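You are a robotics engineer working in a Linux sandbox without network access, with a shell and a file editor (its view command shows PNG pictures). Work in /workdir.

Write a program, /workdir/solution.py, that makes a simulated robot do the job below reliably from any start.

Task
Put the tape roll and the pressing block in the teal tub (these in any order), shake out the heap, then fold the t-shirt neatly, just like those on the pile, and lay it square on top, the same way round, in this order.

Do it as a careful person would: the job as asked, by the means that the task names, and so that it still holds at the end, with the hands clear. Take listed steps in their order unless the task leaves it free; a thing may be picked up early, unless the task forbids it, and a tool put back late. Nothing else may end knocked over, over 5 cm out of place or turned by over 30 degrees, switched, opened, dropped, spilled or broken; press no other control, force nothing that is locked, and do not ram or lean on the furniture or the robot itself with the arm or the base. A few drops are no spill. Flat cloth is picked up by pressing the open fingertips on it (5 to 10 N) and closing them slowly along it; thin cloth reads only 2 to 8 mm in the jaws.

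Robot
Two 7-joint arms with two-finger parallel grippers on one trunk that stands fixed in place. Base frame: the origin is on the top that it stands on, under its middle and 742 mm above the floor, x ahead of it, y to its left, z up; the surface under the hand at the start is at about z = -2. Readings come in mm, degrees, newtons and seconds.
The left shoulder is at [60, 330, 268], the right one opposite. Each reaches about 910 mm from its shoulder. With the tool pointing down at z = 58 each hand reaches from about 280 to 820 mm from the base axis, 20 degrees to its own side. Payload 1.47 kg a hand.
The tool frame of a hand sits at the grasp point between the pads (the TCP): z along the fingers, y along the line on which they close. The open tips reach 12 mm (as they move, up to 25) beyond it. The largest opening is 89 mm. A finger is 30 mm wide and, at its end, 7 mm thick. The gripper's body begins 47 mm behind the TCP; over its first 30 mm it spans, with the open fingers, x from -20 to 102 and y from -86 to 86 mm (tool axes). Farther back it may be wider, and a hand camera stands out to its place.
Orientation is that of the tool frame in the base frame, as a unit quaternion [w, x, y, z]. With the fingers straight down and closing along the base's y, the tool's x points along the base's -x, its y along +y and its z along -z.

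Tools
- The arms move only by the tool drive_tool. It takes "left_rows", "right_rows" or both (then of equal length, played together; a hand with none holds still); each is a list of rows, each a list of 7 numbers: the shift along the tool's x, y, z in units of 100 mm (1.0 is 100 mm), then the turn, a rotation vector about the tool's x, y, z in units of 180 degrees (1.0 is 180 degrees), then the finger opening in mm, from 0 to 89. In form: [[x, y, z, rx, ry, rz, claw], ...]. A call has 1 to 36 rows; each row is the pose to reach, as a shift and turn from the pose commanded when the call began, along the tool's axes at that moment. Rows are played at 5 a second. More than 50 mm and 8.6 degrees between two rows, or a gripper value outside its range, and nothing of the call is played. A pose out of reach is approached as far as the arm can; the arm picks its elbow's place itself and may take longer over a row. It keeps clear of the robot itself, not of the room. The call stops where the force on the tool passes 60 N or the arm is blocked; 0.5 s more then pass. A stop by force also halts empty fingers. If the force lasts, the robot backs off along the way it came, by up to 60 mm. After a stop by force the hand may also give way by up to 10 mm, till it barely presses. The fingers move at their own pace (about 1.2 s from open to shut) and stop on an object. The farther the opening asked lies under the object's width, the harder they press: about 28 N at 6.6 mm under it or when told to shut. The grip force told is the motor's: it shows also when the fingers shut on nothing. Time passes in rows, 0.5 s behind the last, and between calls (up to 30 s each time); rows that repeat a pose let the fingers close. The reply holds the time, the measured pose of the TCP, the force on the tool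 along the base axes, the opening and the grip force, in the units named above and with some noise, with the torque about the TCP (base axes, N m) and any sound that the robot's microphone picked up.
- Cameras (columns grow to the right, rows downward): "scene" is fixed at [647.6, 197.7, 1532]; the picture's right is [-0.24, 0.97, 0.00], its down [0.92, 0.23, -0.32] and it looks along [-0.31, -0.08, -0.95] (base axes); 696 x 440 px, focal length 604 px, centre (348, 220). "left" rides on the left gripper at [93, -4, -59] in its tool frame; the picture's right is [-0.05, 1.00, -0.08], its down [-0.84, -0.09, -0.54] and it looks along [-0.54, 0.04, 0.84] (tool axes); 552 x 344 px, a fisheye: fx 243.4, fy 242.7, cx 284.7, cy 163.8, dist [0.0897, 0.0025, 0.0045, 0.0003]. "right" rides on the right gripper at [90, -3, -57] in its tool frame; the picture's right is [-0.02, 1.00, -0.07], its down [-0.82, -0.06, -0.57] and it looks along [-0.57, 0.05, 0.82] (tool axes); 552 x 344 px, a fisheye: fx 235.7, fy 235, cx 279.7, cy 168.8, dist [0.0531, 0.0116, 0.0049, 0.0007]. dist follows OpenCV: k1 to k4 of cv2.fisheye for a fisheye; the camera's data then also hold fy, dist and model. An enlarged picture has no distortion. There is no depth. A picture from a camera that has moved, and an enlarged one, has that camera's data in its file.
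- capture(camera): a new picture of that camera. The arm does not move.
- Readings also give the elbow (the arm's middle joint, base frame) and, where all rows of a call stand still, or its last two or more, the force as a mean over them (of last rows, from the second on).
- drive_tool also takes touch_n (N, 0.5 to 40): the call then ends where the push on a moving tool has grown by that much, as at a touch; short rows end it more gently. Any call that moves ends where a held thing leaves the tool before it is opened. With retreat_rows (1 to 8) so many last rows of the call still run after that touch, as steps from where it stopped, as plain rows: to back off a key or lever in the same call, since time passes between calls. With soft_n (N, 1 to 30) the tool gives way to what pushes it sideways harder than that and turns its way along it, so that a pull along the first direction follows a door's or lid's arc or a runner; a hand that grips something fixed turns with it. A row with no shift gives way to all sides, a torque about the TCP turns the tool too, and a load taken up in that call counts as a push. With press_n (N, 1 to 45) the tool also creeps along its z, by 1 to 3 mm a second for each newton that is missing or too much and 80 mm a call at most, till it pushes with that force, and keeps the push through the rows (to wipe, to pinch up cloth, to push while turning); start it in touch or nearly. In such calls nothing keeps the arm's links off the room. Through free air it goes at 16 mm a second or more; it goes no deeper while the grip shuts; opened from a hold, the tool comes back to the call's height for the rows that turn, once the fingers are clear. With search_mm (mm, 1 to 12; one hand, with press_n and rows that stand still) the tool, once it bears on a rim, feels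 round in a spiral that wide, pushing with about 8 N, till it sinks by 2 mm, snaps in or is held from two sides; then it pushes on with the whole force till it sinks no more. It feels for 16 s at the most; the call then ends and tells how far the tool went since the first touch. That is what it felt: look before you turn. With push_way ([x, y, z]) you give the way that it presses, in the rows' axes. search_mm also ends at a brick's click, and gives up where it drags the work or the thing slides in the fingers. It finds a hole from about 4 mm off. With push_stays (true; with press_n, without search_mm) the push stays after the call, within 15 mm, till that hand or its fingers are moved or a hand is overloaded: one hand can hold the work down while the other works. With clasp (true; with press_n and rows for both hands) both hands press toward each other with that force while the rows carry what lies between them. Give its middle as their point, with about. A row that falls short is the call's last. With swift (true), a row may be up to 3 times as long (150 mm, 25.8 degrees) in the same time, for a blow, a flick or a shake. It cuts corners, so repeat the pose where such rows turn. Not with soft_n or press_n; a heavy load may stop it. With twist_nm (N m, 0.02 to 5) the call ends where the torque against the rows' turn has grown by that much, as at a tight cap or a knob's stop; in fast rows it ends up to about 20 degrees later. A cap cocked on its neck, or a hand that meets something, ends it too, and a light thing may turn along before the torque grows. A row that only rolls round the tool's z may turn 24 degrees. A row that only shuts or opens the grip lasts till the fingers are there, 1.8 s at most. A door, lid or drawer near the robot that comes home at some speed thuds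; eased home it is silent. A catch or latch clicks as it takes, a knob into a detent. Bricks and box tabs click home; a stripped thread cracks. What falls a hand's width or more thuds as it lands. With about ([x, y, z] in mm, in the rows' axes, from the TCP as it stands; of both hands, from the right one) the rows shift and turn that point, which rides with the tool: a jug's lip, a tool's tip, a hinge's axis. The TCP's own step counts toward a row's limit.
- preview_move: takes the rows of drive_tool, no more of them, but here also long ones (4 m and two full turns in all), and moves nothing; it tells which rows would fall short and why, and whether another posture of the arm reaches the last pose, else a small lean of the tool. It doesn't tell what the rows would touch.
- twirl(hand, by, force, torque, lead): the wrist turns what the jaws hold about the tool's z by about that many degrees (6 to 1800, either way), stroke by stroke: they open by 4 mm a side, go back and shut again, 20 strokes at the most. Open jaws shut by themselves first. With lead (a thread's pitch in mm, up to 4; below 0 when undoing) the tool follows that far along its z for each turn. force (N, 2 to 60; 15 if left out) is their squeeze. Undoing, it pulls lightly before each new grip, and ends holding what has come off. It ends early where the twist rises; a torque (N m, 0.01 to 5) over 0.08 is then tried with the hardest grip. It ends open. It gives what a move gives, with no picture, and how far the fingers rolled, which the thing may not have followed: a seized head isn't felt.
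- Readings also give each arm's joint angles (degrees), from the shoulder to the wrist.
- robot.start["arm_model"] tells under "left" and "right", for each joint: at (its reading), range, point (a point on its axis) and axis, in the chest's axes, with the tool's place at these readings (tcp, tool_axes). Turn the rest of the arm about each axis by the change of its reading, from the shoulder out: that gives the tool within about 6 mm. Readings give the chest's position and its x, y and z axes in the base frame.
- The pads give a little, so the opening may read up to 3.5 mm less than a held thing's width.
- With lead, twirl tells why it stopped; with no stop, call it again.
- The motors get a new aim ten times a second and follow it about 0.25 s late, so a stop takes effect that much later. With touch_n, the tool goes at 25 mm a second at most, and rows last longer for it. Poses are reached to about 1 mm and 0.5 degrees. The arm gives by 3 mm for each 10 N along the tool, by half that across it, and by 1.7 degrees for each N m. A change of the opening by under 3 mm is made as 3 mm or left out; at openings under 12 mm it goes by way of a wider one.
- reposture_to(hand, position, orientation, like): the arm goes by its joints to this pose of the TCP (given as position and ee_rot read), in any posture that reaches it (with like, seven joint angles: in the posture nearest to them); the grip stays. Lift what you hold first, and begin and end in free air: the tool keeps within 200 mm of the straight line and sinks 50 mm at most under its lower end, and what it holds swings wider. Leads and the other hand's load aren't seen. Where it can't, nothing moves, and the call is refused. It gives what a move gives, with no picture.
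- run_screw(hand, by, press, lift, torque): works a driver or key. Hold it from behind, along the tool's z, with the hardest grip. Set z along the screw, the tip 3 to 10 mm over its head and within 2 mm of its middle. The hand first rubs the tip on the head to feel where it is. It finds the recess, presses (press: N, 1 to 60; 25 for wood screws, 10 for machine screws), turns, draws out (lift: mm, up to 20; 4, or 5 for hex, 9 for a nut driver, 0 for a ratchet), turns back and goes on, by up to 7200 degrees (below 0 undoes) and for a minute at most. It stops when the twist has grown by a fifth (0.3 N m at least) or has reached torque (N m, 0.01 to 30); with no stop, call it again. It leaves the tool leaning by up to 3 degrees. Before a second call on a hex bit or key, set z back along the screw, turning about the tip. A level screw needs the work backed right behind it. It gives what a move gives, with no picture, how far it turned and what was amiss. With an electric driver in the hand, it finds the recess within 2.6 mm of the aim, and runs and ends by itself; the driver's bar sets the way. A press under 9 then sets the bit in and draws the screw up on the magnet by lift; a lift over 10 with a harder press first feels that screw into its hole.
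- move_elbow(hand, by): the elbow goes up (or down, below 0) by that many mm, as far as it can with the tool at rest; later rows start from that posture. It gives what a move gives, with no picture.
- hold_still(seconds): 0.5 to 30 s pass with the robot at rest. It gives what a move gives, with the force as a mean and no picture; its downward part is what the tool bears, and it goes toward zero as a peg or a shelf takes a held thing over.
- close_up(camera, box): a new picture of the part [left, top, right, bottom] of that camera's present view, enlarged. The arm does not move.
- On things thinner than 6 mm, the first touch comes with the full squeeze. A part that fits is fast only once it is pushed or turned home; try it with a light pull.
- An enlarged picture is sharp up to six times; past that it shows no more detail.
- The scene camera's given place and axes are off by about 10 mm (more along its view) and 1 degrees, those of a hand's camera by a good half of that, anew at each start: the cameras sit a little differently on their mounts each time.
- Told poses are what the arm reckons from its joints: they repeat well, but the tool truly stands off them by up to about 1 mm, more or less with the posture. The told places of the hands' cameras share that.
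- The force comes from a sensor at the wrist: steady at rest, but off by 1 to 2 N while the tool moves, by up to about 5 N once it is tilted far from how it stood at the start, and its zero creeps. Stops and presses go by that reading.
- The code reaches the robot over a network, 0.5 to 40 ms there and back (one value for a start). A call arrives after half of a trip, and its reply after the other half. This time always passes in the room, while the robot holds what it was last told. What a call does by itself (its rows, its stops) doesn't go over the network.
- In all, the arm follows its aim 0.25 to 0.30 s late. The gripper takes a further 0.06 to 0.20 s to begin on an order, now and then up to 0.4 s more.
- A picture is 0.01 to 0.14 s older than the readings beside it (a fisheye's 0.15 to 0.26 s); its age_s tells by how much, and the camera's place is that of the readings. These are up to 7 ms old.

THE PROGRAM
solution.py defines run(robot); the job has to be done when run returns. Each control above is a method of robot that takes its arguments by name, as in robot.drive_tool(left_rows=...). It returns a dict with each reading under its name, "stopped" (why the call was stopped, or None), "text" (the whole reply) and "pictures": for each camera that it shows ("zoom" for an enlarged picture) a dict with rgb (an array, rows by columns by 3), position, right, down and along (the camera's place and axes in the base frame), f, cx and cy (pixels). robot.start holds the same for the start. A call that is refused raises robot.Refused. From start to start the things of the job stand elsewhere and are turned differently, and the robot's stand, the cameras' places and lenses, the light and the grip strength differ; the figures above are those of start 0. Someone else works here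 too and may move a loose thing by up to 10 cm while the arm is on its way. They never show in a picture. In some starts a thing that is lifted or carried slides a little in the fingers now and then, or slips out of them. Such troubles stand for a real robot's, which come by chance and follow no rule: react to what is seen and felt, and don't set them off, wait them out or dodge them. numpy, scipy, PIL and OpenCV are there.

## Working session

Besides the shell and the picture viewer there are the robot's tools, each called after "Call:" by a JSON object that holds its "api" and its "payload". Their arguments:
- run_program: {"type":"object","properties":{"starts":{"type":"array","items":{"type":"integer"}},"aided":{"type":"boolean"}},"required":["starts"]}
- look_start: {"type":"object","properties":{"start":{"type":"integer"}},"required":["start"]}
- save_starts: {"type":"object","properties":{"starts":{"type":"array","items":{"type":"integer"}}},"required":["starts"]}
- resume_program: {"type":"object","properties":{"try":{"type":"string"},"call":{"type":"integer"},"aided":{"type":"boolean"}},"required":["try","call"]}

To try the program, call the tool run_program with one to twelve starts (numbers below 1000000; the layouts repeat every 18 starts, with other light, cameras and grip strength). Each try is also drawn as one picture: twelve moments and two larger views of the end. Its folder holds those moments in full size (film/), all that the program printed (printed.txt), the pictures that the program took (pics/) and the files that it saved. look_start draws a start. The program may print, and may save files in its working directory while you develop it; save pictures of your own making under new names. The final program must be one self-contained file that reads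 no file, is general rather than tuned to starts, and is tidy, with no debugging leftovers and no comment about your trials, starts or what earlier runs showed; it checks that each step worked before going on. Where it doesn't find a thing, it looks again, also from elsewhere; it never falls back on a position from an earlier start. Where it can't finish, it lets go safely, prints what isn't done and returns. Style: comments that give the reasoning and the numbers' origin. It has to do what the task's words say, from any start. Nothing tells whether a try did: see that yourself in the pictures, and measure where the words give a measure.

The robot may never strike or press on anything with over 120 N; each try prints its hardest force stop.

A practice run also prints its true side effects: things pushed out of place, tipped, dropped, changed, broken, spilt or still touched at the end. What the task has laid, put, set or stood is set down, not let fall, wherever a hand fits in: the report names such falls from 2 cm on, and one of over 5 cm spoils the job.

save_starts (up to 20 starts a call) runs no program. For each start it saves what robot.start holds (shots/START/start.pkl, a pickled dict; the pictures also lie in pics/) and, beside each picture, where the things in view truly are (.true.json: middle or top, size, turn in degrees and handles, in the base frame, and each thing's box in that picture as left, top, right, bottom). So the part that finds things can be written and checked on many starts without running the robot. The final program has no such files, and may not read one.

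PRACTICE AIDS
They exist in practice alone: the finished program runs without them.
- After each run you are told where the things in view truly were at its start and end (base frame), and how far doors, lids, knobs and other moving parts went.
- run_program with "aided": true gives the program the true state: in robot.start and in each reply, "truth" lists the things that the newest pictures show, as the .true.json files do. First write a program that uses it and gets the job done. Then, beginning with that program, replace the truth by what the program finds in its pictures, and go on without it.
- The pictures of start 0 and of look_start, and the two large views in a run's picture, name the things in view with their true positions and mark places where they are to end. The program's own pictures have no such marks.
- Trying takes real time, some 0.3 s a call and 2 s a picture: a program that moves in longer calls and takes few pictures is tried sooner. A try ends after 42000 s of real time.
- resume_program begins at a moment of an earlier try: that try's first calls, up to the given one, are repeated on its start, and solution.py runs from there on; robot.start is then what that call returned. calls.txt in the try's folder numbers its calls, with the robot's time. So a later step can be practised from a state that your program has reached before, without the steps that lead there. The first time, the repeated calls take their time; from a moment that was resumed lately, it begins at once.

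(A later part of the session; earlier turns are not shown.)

Call:
{"api": "run_program", "payload": {"starts": [132,133,134,135,136,137,150,151,152,153,154,155]}}

```text
start 132: the program ran to its end; ended at 508 s after 237 calls; force stops 0; side effects: none; picture: runs/025_start132/film.png
truly, at the start (base frame, mm): tape roll middle [455.0, -245.0, 10.0], turned -120.0 degrees; teal tub top [411.0, -389.0, 4.0], turned 86.0 degrees; pressing block middle [502.0, -133.0, 19.0], turned 0.0 degrees; orange t-shirt middle [389.0, -25.0, 27.0], its own corners (two of the hem, then the upper outer ends) [[481.0, -15.0, 9.0], [398.0, -18.0, 1.0], [291.0, 27.0, 1.0], [467.0, -46.0, 1.0]], the middle of its top edge [311.0, -44.0, 4.0], 22% lying open; folded orange t-shirt middle [454.0, 275.0, 37.0]; folded orange t-shirt middle [450.0, 267.0, 17.0]; shirt board middle [450.0, 268.0, 4.0], turned 103.0 degrees; shirt basket middle [219.0, 560.0, 29.0], turned -1.0 degrees
truly, at the end (base frame, mm): tape roll middle [415.0, -362.0, 14.0], turned -120.0 degrees; teal tub top [411.0, -392.0, 4.0], turned 86.0 degrees; pressing block middle [411.0, -423.0, 23.0], turned -4.0 degrees; orange t-shirt middle [467.0, 271.0, 60.0], its own corners (two of the hem, then the upper outer ends) [[380.0, 220.0, 66.0], [354.0, 286.0, 59.0], [467.0, 256.0, 55.0], [494.0, 189.0, 58.0]], the middle of its top edge [366.0, 244.0, 57.0], 27% lying open; folded orange t-shirt middle [454.0, 275.0, 36.0]; folded orange t-shirt middle [450.0, 267.0, 17.0]; shirt board middle [450.0, 268.0, 4.0], turned 103.0 degrees
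Done.

start 133: the program ran to its end; ended at 582 s after 254 calls; force stops 0; side effects: none; picture: runs/025_start133/film.png
truly, at the start (base frame, mm): tape roll middle [442.0, -202.0, 8.0], turned -79.0 degrees; teal tub top [404.0, -379.0, 1.0], turned 83.0 degrees; pressing block middle [466.0, -18.0, 14.0], turned 155.0 degrees; orange t-shirt middle [279.0, -12.0, 32.0], its own corners (two of the hem, then the upper outer ends) [[287.0, 31.0, -1.0], [306.0, -19.0, -1.0], [286.0, -128.0, -2.0], [222.0, 28.0, -2.0]], the middle of its top edge [278.0, -42.0, 54.0], 18% lying open; folded orange t-shirt middle [305.0, 280.0, 35.0]; folded orange t-shirt middle [300.0, 273.0, 15.0]; shirt board middle [301.0, 274.0, 1.0], turned 97.0 degrees
truly, at the end (base frame, mm): tape roll middle [408.0, -350.0, 12.0], turned -79.0 degrees; teal tub top [404.0, -381.0, 1.0], turned 83.0 degrees; pressing block middle [400.0, -404.0, 18.0], turned 173.0 degrees; orange t-shirt middle [319.0, 279.0, 59.0], its own corners (two of the hem, then the upper outer ends) [[215.0, 235.0, 73.0], [199.0, 293.0, 62.0], [315.0, 317.0, 53.0], [335.0, 212.0, 57.0]], the middle of its top edge [220.0, 267.0, 66.0], 26% lying open; folded orange t-shirt middle [305.0, 280.0, 34.0]; folded orange t-shirt middle [300.0, 273.0, 15.0]
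Done.

start 134: the program ran to its end; ended at 956 s after 438 calls; force stops 0; side effects: none; picture: runs/025_start134/film.png
truly, at the start (base frame, mm): tape roll middle [564.0, -183.0, 10.0], turned -78.0 degrees; teal tub top [494.0, -338.0, 4.0], turned 106.0 degrees; pressing block middle [534.0, -84.0, 19.0], turned -113.0 degrees; orange t-shirt middle [351.0, -20.0, 31.0], its own corners (two of the hem, then the upper outer ends) [[419.0, -11.0, 1.0], [354.0, -28.0, 1.0], [264.0, 25.0, 1.0], [405.0, -99.0, 1.0]], the middle of its top edge [251.0, -21.0, 5.0], 20% lying open; folded orange t-shirt middle [400.0, 282.0, 37.0]; folded orange t-shirt middle [397.0, 274.0, 18.0]; shirt board middle [397.0, 275.0, 4.0], turned 111.0 degrees
truly, at the end (base frame, mm): tape roll middle [488.0, -314.0, 15.0], turned -79.0 degrees; teal tub top [495.0, -341.0, 4.0], turned 106.0 degrees; pressing block middle [503.0, -372.0, 23.0], turned -165.0 degrees; orange t-shirt middle [415.0, 285.0, 61.0], its own corners (two of the hem, then the upper outer ends) [[331.0, 228.0, 56.0], [301.0, 279.0, 60.0], [389.0, 316.0, 55.0], [507.0, 261.0, 60.0]], the middle of its top edge [323.0, 246.0, 58.0], 26% lying open; folded orange t-shirt middle [400.0, 282.0, 36.0]; folded orange t-shirt middle [397.0, 274.0, 17.0]; shirt board middle [397.0, 275.0, 4.0], turned 111.0 degrees
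Folding the shirt again: its size differs from the pile's
Done.

start 135: the program ran to its end; ended at 1148 s after 518 calls; force stops 0; side effects: none; picture: runs/025_start135/film.png
truly, at the start (base frame, mm): tape roll middle [445.0, -121.0, 6.0], turned -76.0 degrees; teal tub top [444.0, -317.0, 0.0], turned 119.0 degrees; pressing block middle [502.0, 6.0, 15.0], turned 92.0 degrees; orange t-shirt middle [298.0, -1.0, 28.0], its own corners (two of the hem, then the upper outer ends) [[278.0, 50.0, -2.0], [321.0, 3.0, -2.0], [303.0, -92.0, -3.0], [246.0, 91.0, -3.0]], the middle of its top edge [311.0, -64.0, 16.0], 17% lying open; folded orange t-shirt middle [294.0, 317.0, 34.0]; folded orange t-shirt middle [290.0, 310.0, 14.0]; shirt board middle [290.0, 310.0, 0.0], turned 102.0 degrees
truly, at the end (base frame, mm): tape roll middle [435.0, -297.0, 11.0], turned -76.0 degrees; teal tub top [448.0, -322.0, 0.0], turned 119.0 degrees; pressing block middle [461.0, -349.0, 19.0], turned -152.0 degrees; orange t-shirt middle [302.0, 314.0, 58.0], its own corners (two of the hem, then the upper outer ends) [[219.0, 278.0, 57.0], [191.0, 326.0, 57.0], [277.0, 334.0, 48.0], [323.0, 262.0, 58.0]], the middle of its top edge [200.0, 282.0, 58.0], 26% lying open; folded orange t-shirt middle [294.0, 317.0, 33.0]
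Trying again at the tub: the grasp missed
Folding the shirt again: the collar does not lie flat
Done.

start 136: the program ran to its end; ended at 535 s after 242 calls; force stops 0; side effects: none; picture: runs/025_start136/film.png
truly, at the start (base frame, mm): tape roll middle [383.0, -216.0, 5.0], turned -123.0 degrees; teal tub top [328.0, -351.0, -2.0], turned 90.0 degrees; pressing block middle [390.0, -104.0, 12.0], turned 174.0 degrees; orange t-shirt middle [221.0, -76.0, 26.0], its own corners (two of the hem, then the upper outer ends) [[300.0, -79.0, -4.0], [227.0, -81.0, -4.0], [182.0, 27.0, -4.0], [268.0, -158.0, -4.0]], the middle of its top edge [140.0, -45.0, 0.0], 20% lying open; folded orange t-shirt middle [307.0, 203.0, 32.0]; folded orange t-shirt middle [299.0, 199.0, 12.0]; shirt board middle [300.0, 199.0, -2.0], turned 73.0 degrees; teal tub middle [328.0, -351.0, 14.0], turned 90.0 degrees
truly, at the end (base frame, mm): tape roll middle [329.0, -324.0, 8.0], turned -124.0 degrees; teal tub top [328.0, -352.0, -2.0], turned 90.0 degrees; pressing block middle [333.0, -379.0, 16.0], turned 180.0 degrees; orange t-shirt middle [320.0, 182.0, 56.0], its own corners (two of the hem, then the upper outer ends) [[218.0, 183.0, 61.0], [214.0, 239.0, 62.0], [312.0, 122.0, 66.0], [293.0, 163.0, 55.0]], the middle of its top edge [225.0, 224.0, 63.0], 25% lying open; folded orange t-shirt middle [310.0, 193.0, 31.0]; folded orange t-shirt middle [303.0, 188.0, 12.0]; shirt board middle [303.0, 188.0, -2.0], turned 77.0 degrees
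Done.

start 137: the program ran to its end; ended at 592 s after 262 calls; force stops 0; side effects: none; picture: runs/025_start137/film.png
truly, at the start (base frame, mm): tape roll middle [423.0, -238.0, 4.0], turned -60.0 degrees; teal tub top [345.0, -394.0, -2.0], turned 95.0 degrees; pressing block middle [434.0, -111.0, 12.0], turned -6.0 degrees; orange t-shirt middle [266.0, -44.0, 25.0], its own corners (two of the hem, then the upper outer ends) [[249.0, -2.0, -5.0], [261.0, -31.0, -3.0], [243.0, -120.0, -5.0], [165.0, -6.0, -5.0]], the middle of its top edge [298.0, -104.0, 8.0], 19% lying open; folded orange t-shirt middle [388.0, 236.0, 32.0]; folded orange t-shirt middle [383.0, 230.0, 13.0]; shirt board middle [383.0, 230.0, -2.0], turned 91.0 degrees
truly, at the end (base frame, mm): tape roll middle [344.0, -372.0, 9.0], turned -60.0 degrees; teal tub top [346.0, -401.0, -2.0], turned 95.0 degrees; pressing block middle [350.0, -436.0, 16.0], turned 5.0 degrees; orange t-shirt middle [399.0, 235.0, 57.0], its own corners (two of the hem, then the upper outer ends) [[290.0, 174.0, 57.0], [281.0, 273.0, 60.0], [403.0, 270.0, 49.0], [389.0, 208.0, 50.0]], the middle of its top edge [302.0, 221.0, 65.0], 27% lying open; folded orange t-shirt middle [388.0, 236.0, 32.0]; folded orange t-shirt middle [383.0, 230.0, 12.0]; shirt board middle [383.0, 230.0, -2.0], turned 91.0 degrees
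Done.

start 150: the program ran to its end; ended at 888 s after 397 calls; force stops 0; side effects: none; picture: runs/025_start150/film.png
truly, at the start (base frame, mm): tape roll middle [455.0, -245.0, 10.0], turned -120.0 degrees; teal tub top [411.0, -389.0, 4.0], turned 86.0 degrees; pressing block middle [502.0, -133.0, 19.0], turned 0.0 degrees; orange t-shirt middle [389.0, -25.0, 27.0], its own corners (two of the hem, then the upper outer ends) [[481.0, -15.0, 9.0], [398.0, -18.0, 1.0], [291.0, 27.0, 1.0], [467.0, -46.0, 1.0]], the middle of its top edge [311.0, -44.0, 4.0], 22% lying open; folded orange t-shirt middle [454.0, 275.0, 37.0]; folded orange t-shirt middle [450.0, 267.0, 17.0]; shirt board middle [450.0, 268.0, 4.0], turned 103.0 degrees
truly, at the end (base frame, mm): tape roll middle [415.0, -364.0, 14.0], turned -120.0 degrees; teal tub top [411.0, -392.0, 4.0], turned 86.0 degrees; pressing block middle [410.0, -424.0, 23.0], turned -4.0 degrees; orange t-shirt middle [461.0, 274.0, 60.0], its own corners (two of the hem, then the upper outer ends) [[365.0, 217.0, 62.0], [354.0, 280.0, 63.0], [464.0, 227.0, 60.0], [450.0, 253.0, 52.0]], the middle of its top edge [358.0, 253.0, 57.0], 26% lying open; folded orange t-shirt middle [454.0, 275.0, 37.0]; folded orange t-shirt middle [450.0, 267.0, 17.0]; shirt board middle [450.0, 268.0, 4.0], turned 103.0 degrees
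Done.

start 151: the program ran to its end; ended at 638 s after 274 calls; force stops 0; side effects: none; picture: runs/025_start151/film.png
truly, at the start (base frame, mm): tape roll middle [442.0, -202.0, 8.0], turned -79.0 degrees; teal tub top [404.0, -379.0, 1.0], turned 83.0 degrees; pressing block middle [466.0, -18.0, 14.0], turned 155.0 degrees; orange t-shirt middle [279.0, -13.0, 32.0], its own corners (two of the hem, then the upper outer ends) [[287.0, 31.0, -1.0], [306.0, -20.0, -1.0], [286.0, -128.0, -2.0], [222.0, 28.0, -2.0]], the middle of its top edge [278.0, -42.0, 54.0], 18% lying open; folded orange t-shirt middle [305.0, 280.0, 35.0]; folded orange t-shirt middle [300.0, 273.0, 15.0]; shirt board middle [301.0, 274.0, 1.0], turned 97.0 degrees; teal tub middle [404.0, -379.0, 19.0], turned 83.0 degrees
truly, at the end (base frame, mm): tape roll middle [407.0, -351.0, 12.0], turned -79.0 degrees; teal tub top [404.0, -382.0, 1.0], turned 83.0 degrees; pressing block middle [401.0, -407.0, 18.0], turned 173.0 degrees; orange t-shirt middle [319.0, 276.0, 58.0], its own corners (two of the hem, then the upper outer ends) [[219.0, 223.0, 61.0], [220.0, 300.0, 48.0], [286.0, 325.0, 53.0], [341.0, 224.0, 53.0]], the middle of its top edge [213.0, 255.0, 53.0], 27% lying open; folded orange t-shirt middle [305.0, 280.0, 34.0]; folded orange t-shirt middle [300.0, 273.0, 15.0]
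Done.

start 152: the program ran to its end; ended at 500 s after 236 calls; force stops 0; side effects: none; picture: runs/025_start152/film.png
truly, at the start (base frame, mm): tape roll middle [564.0, -183.0, 10.0], turned -78.0 degrees; teal tub top [494.0, -338.0, 4.0], turned 106.0 degrees; pressing block middle [534.0, -84.0, 19.0], turned -113.0 degrees; orange t-shirt middle [351.0, -20.0, 31.0], its own corners (two of the hem, then the upper outer ends) [[419.0, -11.0, 1.0], [354.0, -28.0, 1.0], [264.0, 25.0, 1.0], [405.0, -99.0, 1.0]], the middle of its top edge [251.0, -21.0, 5.0], 20% lying open; folded orange t-shirt middle [400.0, 282.0, 37.0]; folded orange t-shirt middle [397.0, 274.0, 18.0]; shirt board middle [397.0, 275.0, 4.0], turned 111.0 degrees; teal tub middle [494.0, -338.0, 21.0], turned 106.0 degrees
truly, at the end (base frame, mm): tape roll middle [487.0, -312.0, 15.0], turned -79.0 degrees; teal tub top [495.0, -342.0, 4.0], turned 106.0 degrees; pressing block middle [506.0, -372.0, 23.0], turned -164.0 degrees; orange t-shirt middle [412.0, 285.0, 60.0], its own corners (two of the hem, then the upper outer ends) [[336.0, 217.0, 59.0], [294.0, 285.0, 60.0], [400.0, 345.0, 56.0], [434.0, 211.0, 55.0]], the middle of its top edge [313.0, 257.0, 53.0], 27% lying open; folded orange t-shirt middle [400.0, 282.0, 37.0]; folded orange t-shirt middle [397.0, 274.0, 17.0]; shirt board middle [397.0, 275.0, 4.0], turned 111.0 degrees
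Done.

start 153: the program ran to its end; ended at 589 s after 264 calls; force stops 0; side effects: none; picture: runs/025_start153/film.png
truly, at the start (base frame, mm): tape roll middle [445.0, -121.0, 6.0], turned -76.0 degrees; teal tub top [444.0, -317.0, 0.0], turned 119.0 degrees; pressing block middle [502.0, 6.0, 15.0], turned 92.0 degrees; orange t-shirt middle [298.0, -1.0, 28.0], its own corners (two of the hem, then the upper outer ends) [[278.0, 50.0, -2.0], [321.0, 3.0, -2.0], [303.0, -92.0, -3.0], [246.0, 91.0, -3.0]], the middle of its top edge [311.0, -64.0, 16.0], 17% lying open; folded orange t-shirt middle [294.0, 317.0, 34.0]; folded orange t-shirt middle [290.0, 310.0, 14.0]; shirt board middle [290.0, 310.0, 0.0], turned 102.0 degrees; shirt basket middle [92.0, 586.0, 23.0], turned 7.0 degrees
truly, at the end (base frame, mm): tape roll middle [434.0, -296.0, 11.0], turned -76.0 degrees; teal tub top [446.0, -320.0, 0.0], turned 119.0 degrees; pressing block middle [461.0, -346.0, 19.0], turned -151.0 degrees; orange t-shirt middle [307.0, 315.0, 57.0], its own corners (two of the hem, then the upper outer ends) [[204.0, 267.0, 58.0], [192.0, 332.0, 55.0], [305.0, 350.0, 55.0], [356.0, 229.0, 62.0]], the middle of its top edge [206.0, 291.0, 52.0], 25% lying open; folded orange t-shirt middle [294.0, 317.0, 33.0]
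Done.

start 154: the program ran to its end; ended at 902 s after 402 calls; force stops 0; side effects: none; picture: runs/025_start154/film.png
truly, at the start (base frame, mm): tape roll middle [383.0, -216.0, 5.0], turned -123.0 degrees; teal tub top [328.0, -351.0, -2.0], turned 90.0 degrees; pressing block middle [390.0, -104.0, 12.0], turned 174.0 degrees; orange t-shirt middle [221.0, -76.0, 26.0], its own corners (two of the hem, then the upper outer ends) [[300.0, -79.0, -4.0], [227.0, -81.0, -4.0], [182.0, 27.0, -4.0], [268.0, -158.0, -4.0]], the middle of its top edge [140.0, -45.0, 0.0], 20% lying open; folded orange t-shirt middle [307.0, 203.0, 32.0]; folded orange t-shirt middle [299.0, 199.0, 12.0]; shirt board middle [300.0, 199.0, -2.0], turned 73.0 degrees
truly, at the end (base frame, mm): tape roll middle [330.0, -324.0, 8.0], turned -124.0 degrees; teal tub top [328.0, -352.0, -2.0], turned 90.0 degrees; pressing block middle [332.0, -378.0, 16.0], turned -180.0 degrees; orange t-shirt middle [318.0, 190.0, 54.0], its own corners (two of the hem, then the upper outer ends) [[219.0, 199.0, 53.0], [226.0, 241.0, 57.0], [305.0, 150.0, 63.0], [284.0, 137.0, 52.0]], the middle of its top edge [225.0, 227.0, 58.0], 27% lying open; folded orange t-shirt middle [308.0, 198.0, 31.0]; folded orange t-shirt middle [300.0, 193.0, 12.0]; shirt board middle [301.0, 193.0, -2.0], turned 74.0 degrees
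Trying again at the tub: the grasp missed
Folding the shirt again: stopped in row 3 (right hand): the held thing left the tool; the commanded pose is now the measured one
Done.

start 155: the program ran to its end; ended at 594 s after 260 calls; force stops 0; side effects: none; picture: runs/025_start155/film.png
truly, at the start (base frame, mm): tape roll middle [423.0, -238.0, 4.0], turned -60.0 degrees; teal tub top [345.0, -394.0, -2.0], turned 95.0 degrees; pressing block middle [434.0, -111.0, 12.0], turned -6.0 degrees; orange t-shirt middle [266.0, -44.0, 25.0], its own corners (two of the hem, then the upper outer ends) [[249.0, -2.0, -5.0], [261.0, -31.0, -3.0], [243.0, -120.0, -5.0], [165.0, -6.0, -5.0]], the middle of its top edge [298.0, -104.0, 8.0], 19% lying open; folded orange t-shirt middle [388.0, 236.0, 32.0]; folded orange t-shirt middle [383.0, 230.0, 13.0]; shirt board middle [383.0, 230.0, -2.0], turned 91.0 degrees
truly, at the end (base frame, mm): tape roll middle [344.0, -371.0, 9.0], turned -61.0 degrees; teal tub top [345.0, -399.0, -2.0], turned 95.0 degrees; pressing block middle [349.0, -434.0, 16.0], turned 5.0 degrees; orange t-shirt middle [400.0, 235.0, 55.0], its own corners (two of the hem, then the upper outer ends) [[288.0, 200.0, 54.0], [297.0, 257.0, 57.0], [400.0, 281.0, 51.0], [411.0, 170.0, 51.0]], the middle of its top edge [300.0, 219.0, 58.0], 25% lying open; folded orange t-shirt middle [388.0, 236.0, 32.0]; folded orange t-shirt middle [383.0, 230.0, 12.0]; shirt board middle [383.0, 230.0, -2.0], turned 91.0 degrees
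Done.
```

```bash
cd /workdir/dev; cat fin.py; python3 fin.py 025
```

```text
from off import *
import json
def pv(fn):
    p=json.load(open(fn[:-3]+'json')); p['rgb']=cv2.imread(fn)[...,::-1]; return View(p)
R=[]
for r in sorted(glob.glob(f'/workdir/runs/{sys.argv[1]}_*')):
    F=sorted(glob.glob(r+'/pics/*.png'),key=lambda x:int(os.path.basename(x).split('_')[0])); F=[x for x in F if '/000_' not in x]; Z=[x for x in F if 'zoom' in x]
    table=Frame([620,0],0); m=mount_errors([(h,pv(x)) for h,x in zip(HANDS*4,Z[:8])],table)['left']
    wood=at_height(grid(table,(-600,-10),(-450,450),8),0); c=pv([x for x in F if 'left' in x][0]).balance(wood).contrast; w=pv(Z[0]).balance(wood).wood
    V=[pv(x).correct(m) for x in Z]; top2=V[-2:]
    pair=[i for i in range(len(V)-3) if np.linalg.norm(V[i+1].position-top2[1].position)<25 and np.linalg.norm(V[i].position-top2[0].position)<25][-1]; bare=V[pair:pair+2]
    for v in bare+top2: v.balance(wood,w,c)
    lv=-3; g=Box(np.mean([v.position[:2] for v in bare],0),0,(222,192),46); pl=grid(g,(-200,200),(-200,200),1.0)
    p=box_round(pl[blobs(opened(closed(redness(bare,pl,lv+36)>CLOTH_RED,2),12))[0]],46); pile=measure_pile(bare,p,lv)
    pl=grid(pile,(-150,150),(-135,135),1.0); t=relief(top2,pl,lv+46+np.arange(-10,70,2.0))-lv-46
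    b0=pile.to_own(pl[blobs(opened(closed(redness(bare,pl,lv+36)>CLOTH_RED,2),2))[0]]); b1=pile.to_own(pl[blobs(opened(closed(redness(top2,pl,lv+58)>CLOTH_RED,2),2))[0]])
    neck,plain=find_collar(top2,pile,lv+66)
    print(r[23:],'pile',f(pile.size),round(pile.angle),'edges out (near,right,far,left)',f(np.r_[b0.min(0)-b1.min(0),b1.max(0)-b0.max(0)]),'neck',f(neck),round(plain,2),'thick',f(np.nanpercentile(t[90:210,80:190],[5,50,95])))
    pl=grid(pile,(-150,150),(-135,135),1.1)[::-1,::-1]; ims=[shot(bare[0],pl,lv+42),shot(top2[0],pl,lv+62)]
    for im in ims: cv2.rectangle(im,(int((135-92)/1.1),int((150-110)/1.1)),(int((135+92)/1.1),int((150+110)/1.1)),(255,255,255),1)
    R.append(label(np.hstack(ims),r[23:]))
sheet(R,3)
132 pile [220,184] 15 edges out (near,right,far,left) [-2,6,1,4] neck [-71,-6] 0.51 thick [16,24,40]
133 pile [218,182] 8 edges out (near,right,far,left) [-4,-1,1,3] neck [-78,-5] 0.53 thick [20,30,42]
134 pile [218,182] 22 edges out (near,right,far,left) [-4,7,0,7] neck [-83,-10] 0.65 thick [26,32,40]
135 pile [219,182] 13 edges out (near,right,far,left) [9,2,-3,4] neck [-99,-15] 0.62 thick [22,32,40]
136 pile [218,182] -11 edges out (near,right,far,left) [-2,1,1,0] neck [-80,3] 0.55 thick [18,24,40]
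137 pile [223,184] 2 edges out (near,right,far,left) [0,10,-1,5] neck [-96,-10] 0.6 thick [32,36,42]
150 pile [220,184] 15 edges out (near,right,far,left) [5,2,-1,-2] neck [-104,1] 0.58 thick [24,34,38]
151 pile [220,184] 8 edges out (near,right,far,left) [-1,10,1,2] neck [-90,-14] 0.59 thick [28,34,40]
152 pile [223,184] 22 edges out (near,right,far,left) [-1,7,0,9] neck [-80,6] 0.51 thick [22,28,36]
153 pile [214,182] 14 edges out (near,right,far,left) [2,9,2,-1] neck [-119,-2] 0.4 thick [-2,10,18]
154 pile [219,184] -14 edges out (near,right,far,left) [-2,3,4,5] neck [-86,4] 0.42 thick [14,22,38]
155 pile [216,182] 2 edges out (near,right,far,left) [-1,-1,0,3] neck [-71,-12] 0.5 thick [20,24,32]
```

View /tmp/a.png

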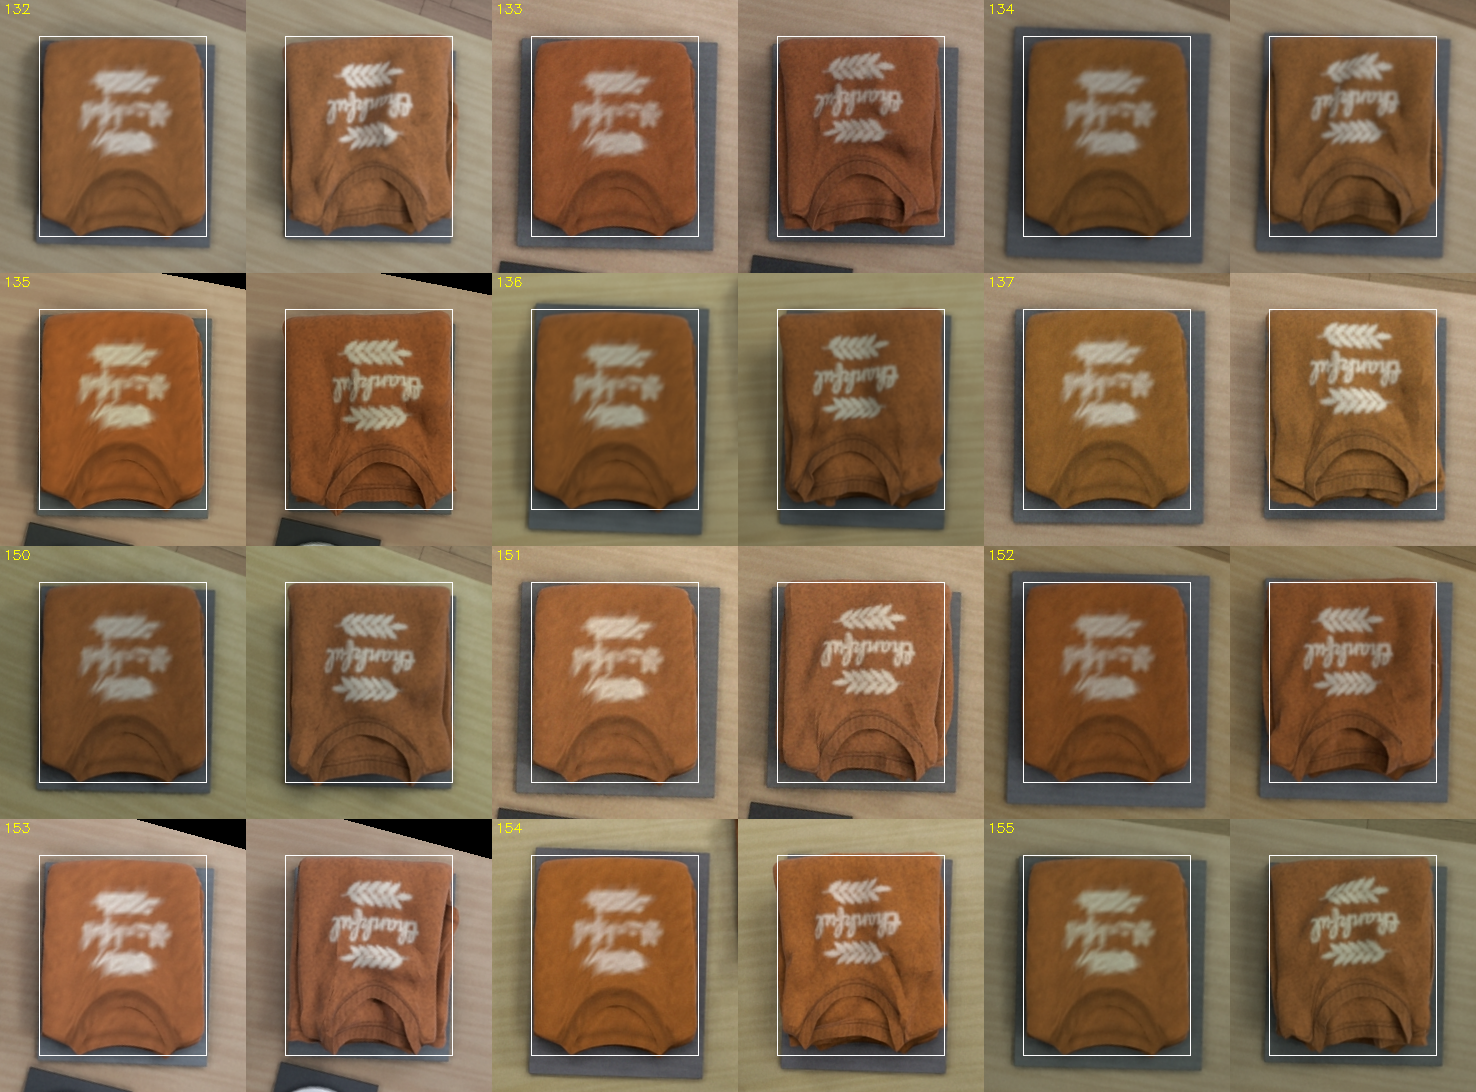

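```bash
cd /workdir; cmp solution.py dev/old/b024/solution.py && echo same; for s in 132 133 134 135 136 137 150 151 152 153 154 155; do echo "== $s: $(grep -ci 'left the tool' runs/025_start$s/calls.txt) left-the-tool, $(grep -ci 'thud' runs/025_start$s/calls.txt) thud"; done; head -5 runs/025_start154/calls.txt | cut -c1-250; grep -n -i "left the tool\|thud" runs/02[45]_start*/calls.txt | cut -c1-260; ls runs/025_start154
```

```text
same
== 132: 0 left-the-tool, 0 thud
== 133: 0 left-the-tool, 0 thud
== 134: 0 left-the-tool, 0 thud
== 135: 0 left-the-tool, 0 thud
== 136: 0 left-the-tool, 0 thud
== 137: 0 left-the-tool, 0 thud
== 150: 0 left-the-tool, 0 thud
== 151: 0 left-the-tool, 0 thud
== 152: 0 left-the-tool, 0 thud
== 153: 0 left-the-tool, 0 thud
== 154: 0 left-the-tool, 0 thud
== 155: 0 left-the-tool, 0 thud
1 1.5 s drive_tool
2 2.6 s reposture_to
3 8.8 s reposture_to
4 9.8 s drive_tool
5 9.8 s capture
calls.txt
film
film.png
pics
printed.txt
solution.py
```

View /workdir/runs/025_start154/film.png

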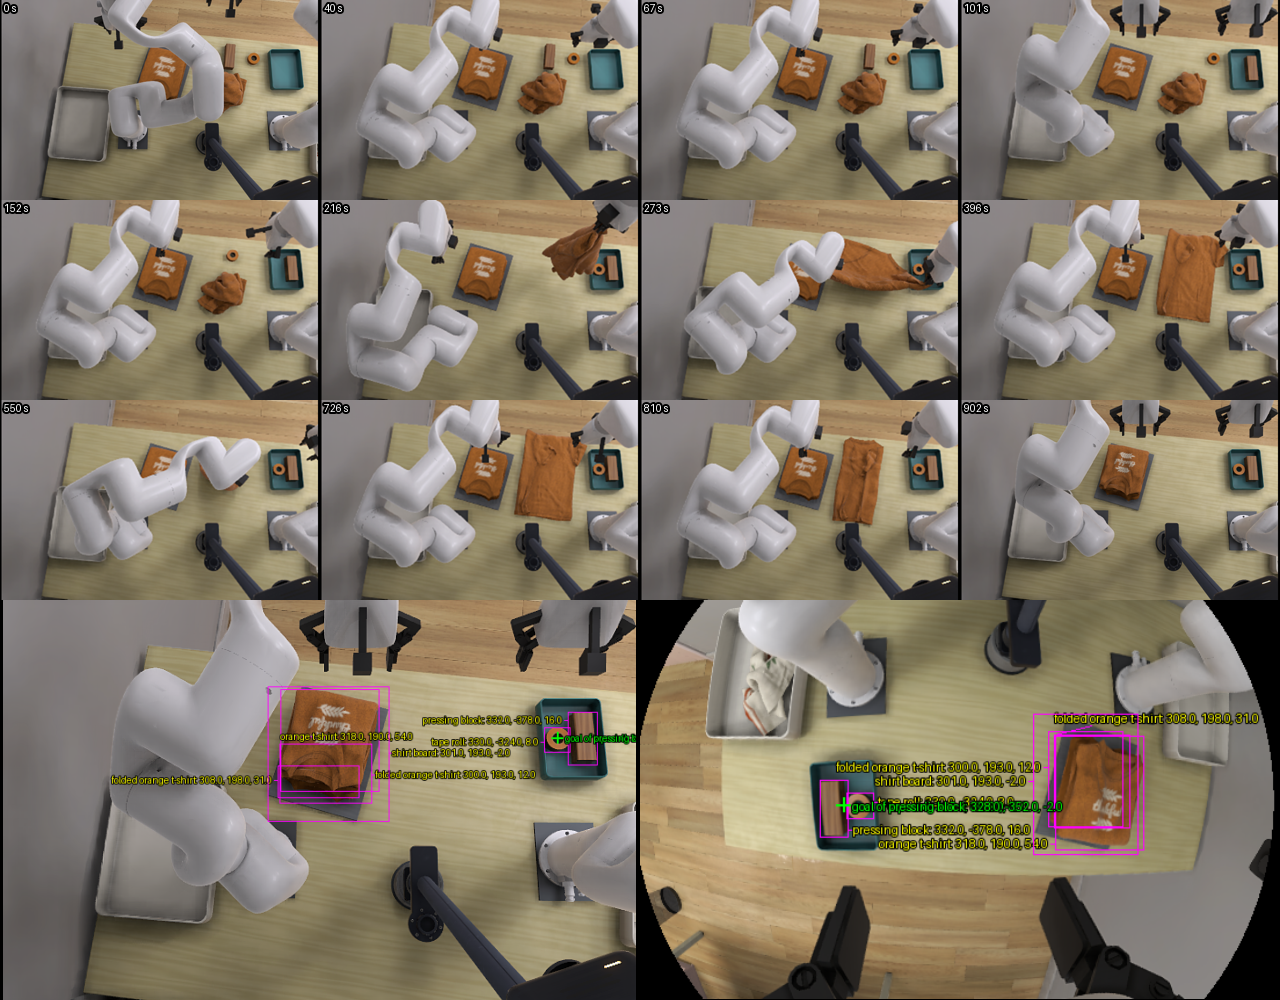

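View /workdir/runs/025_start153/film.png

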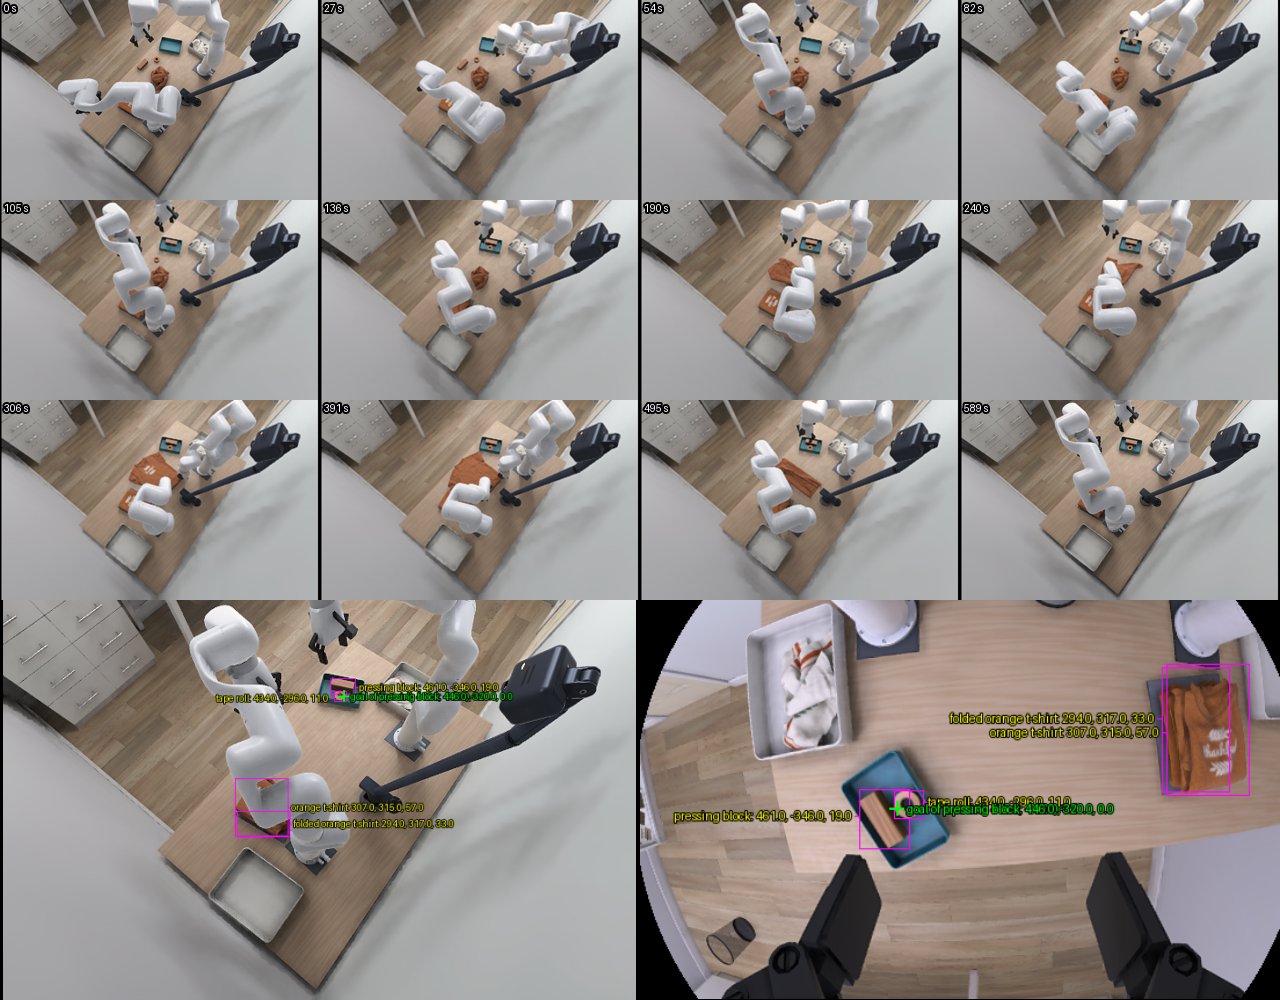

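View /workdir/runs/025_start150/film.png

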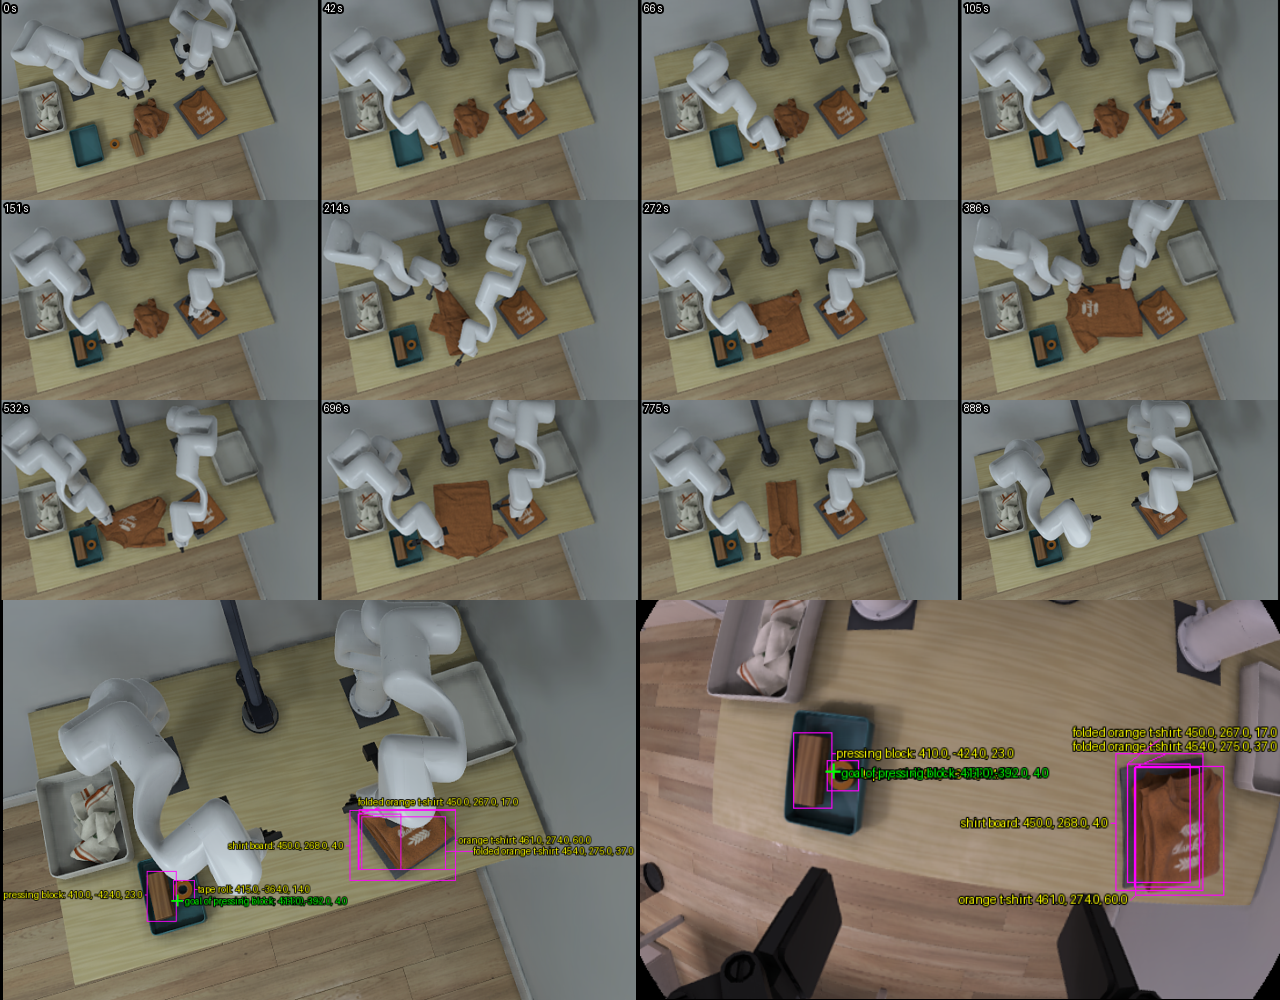

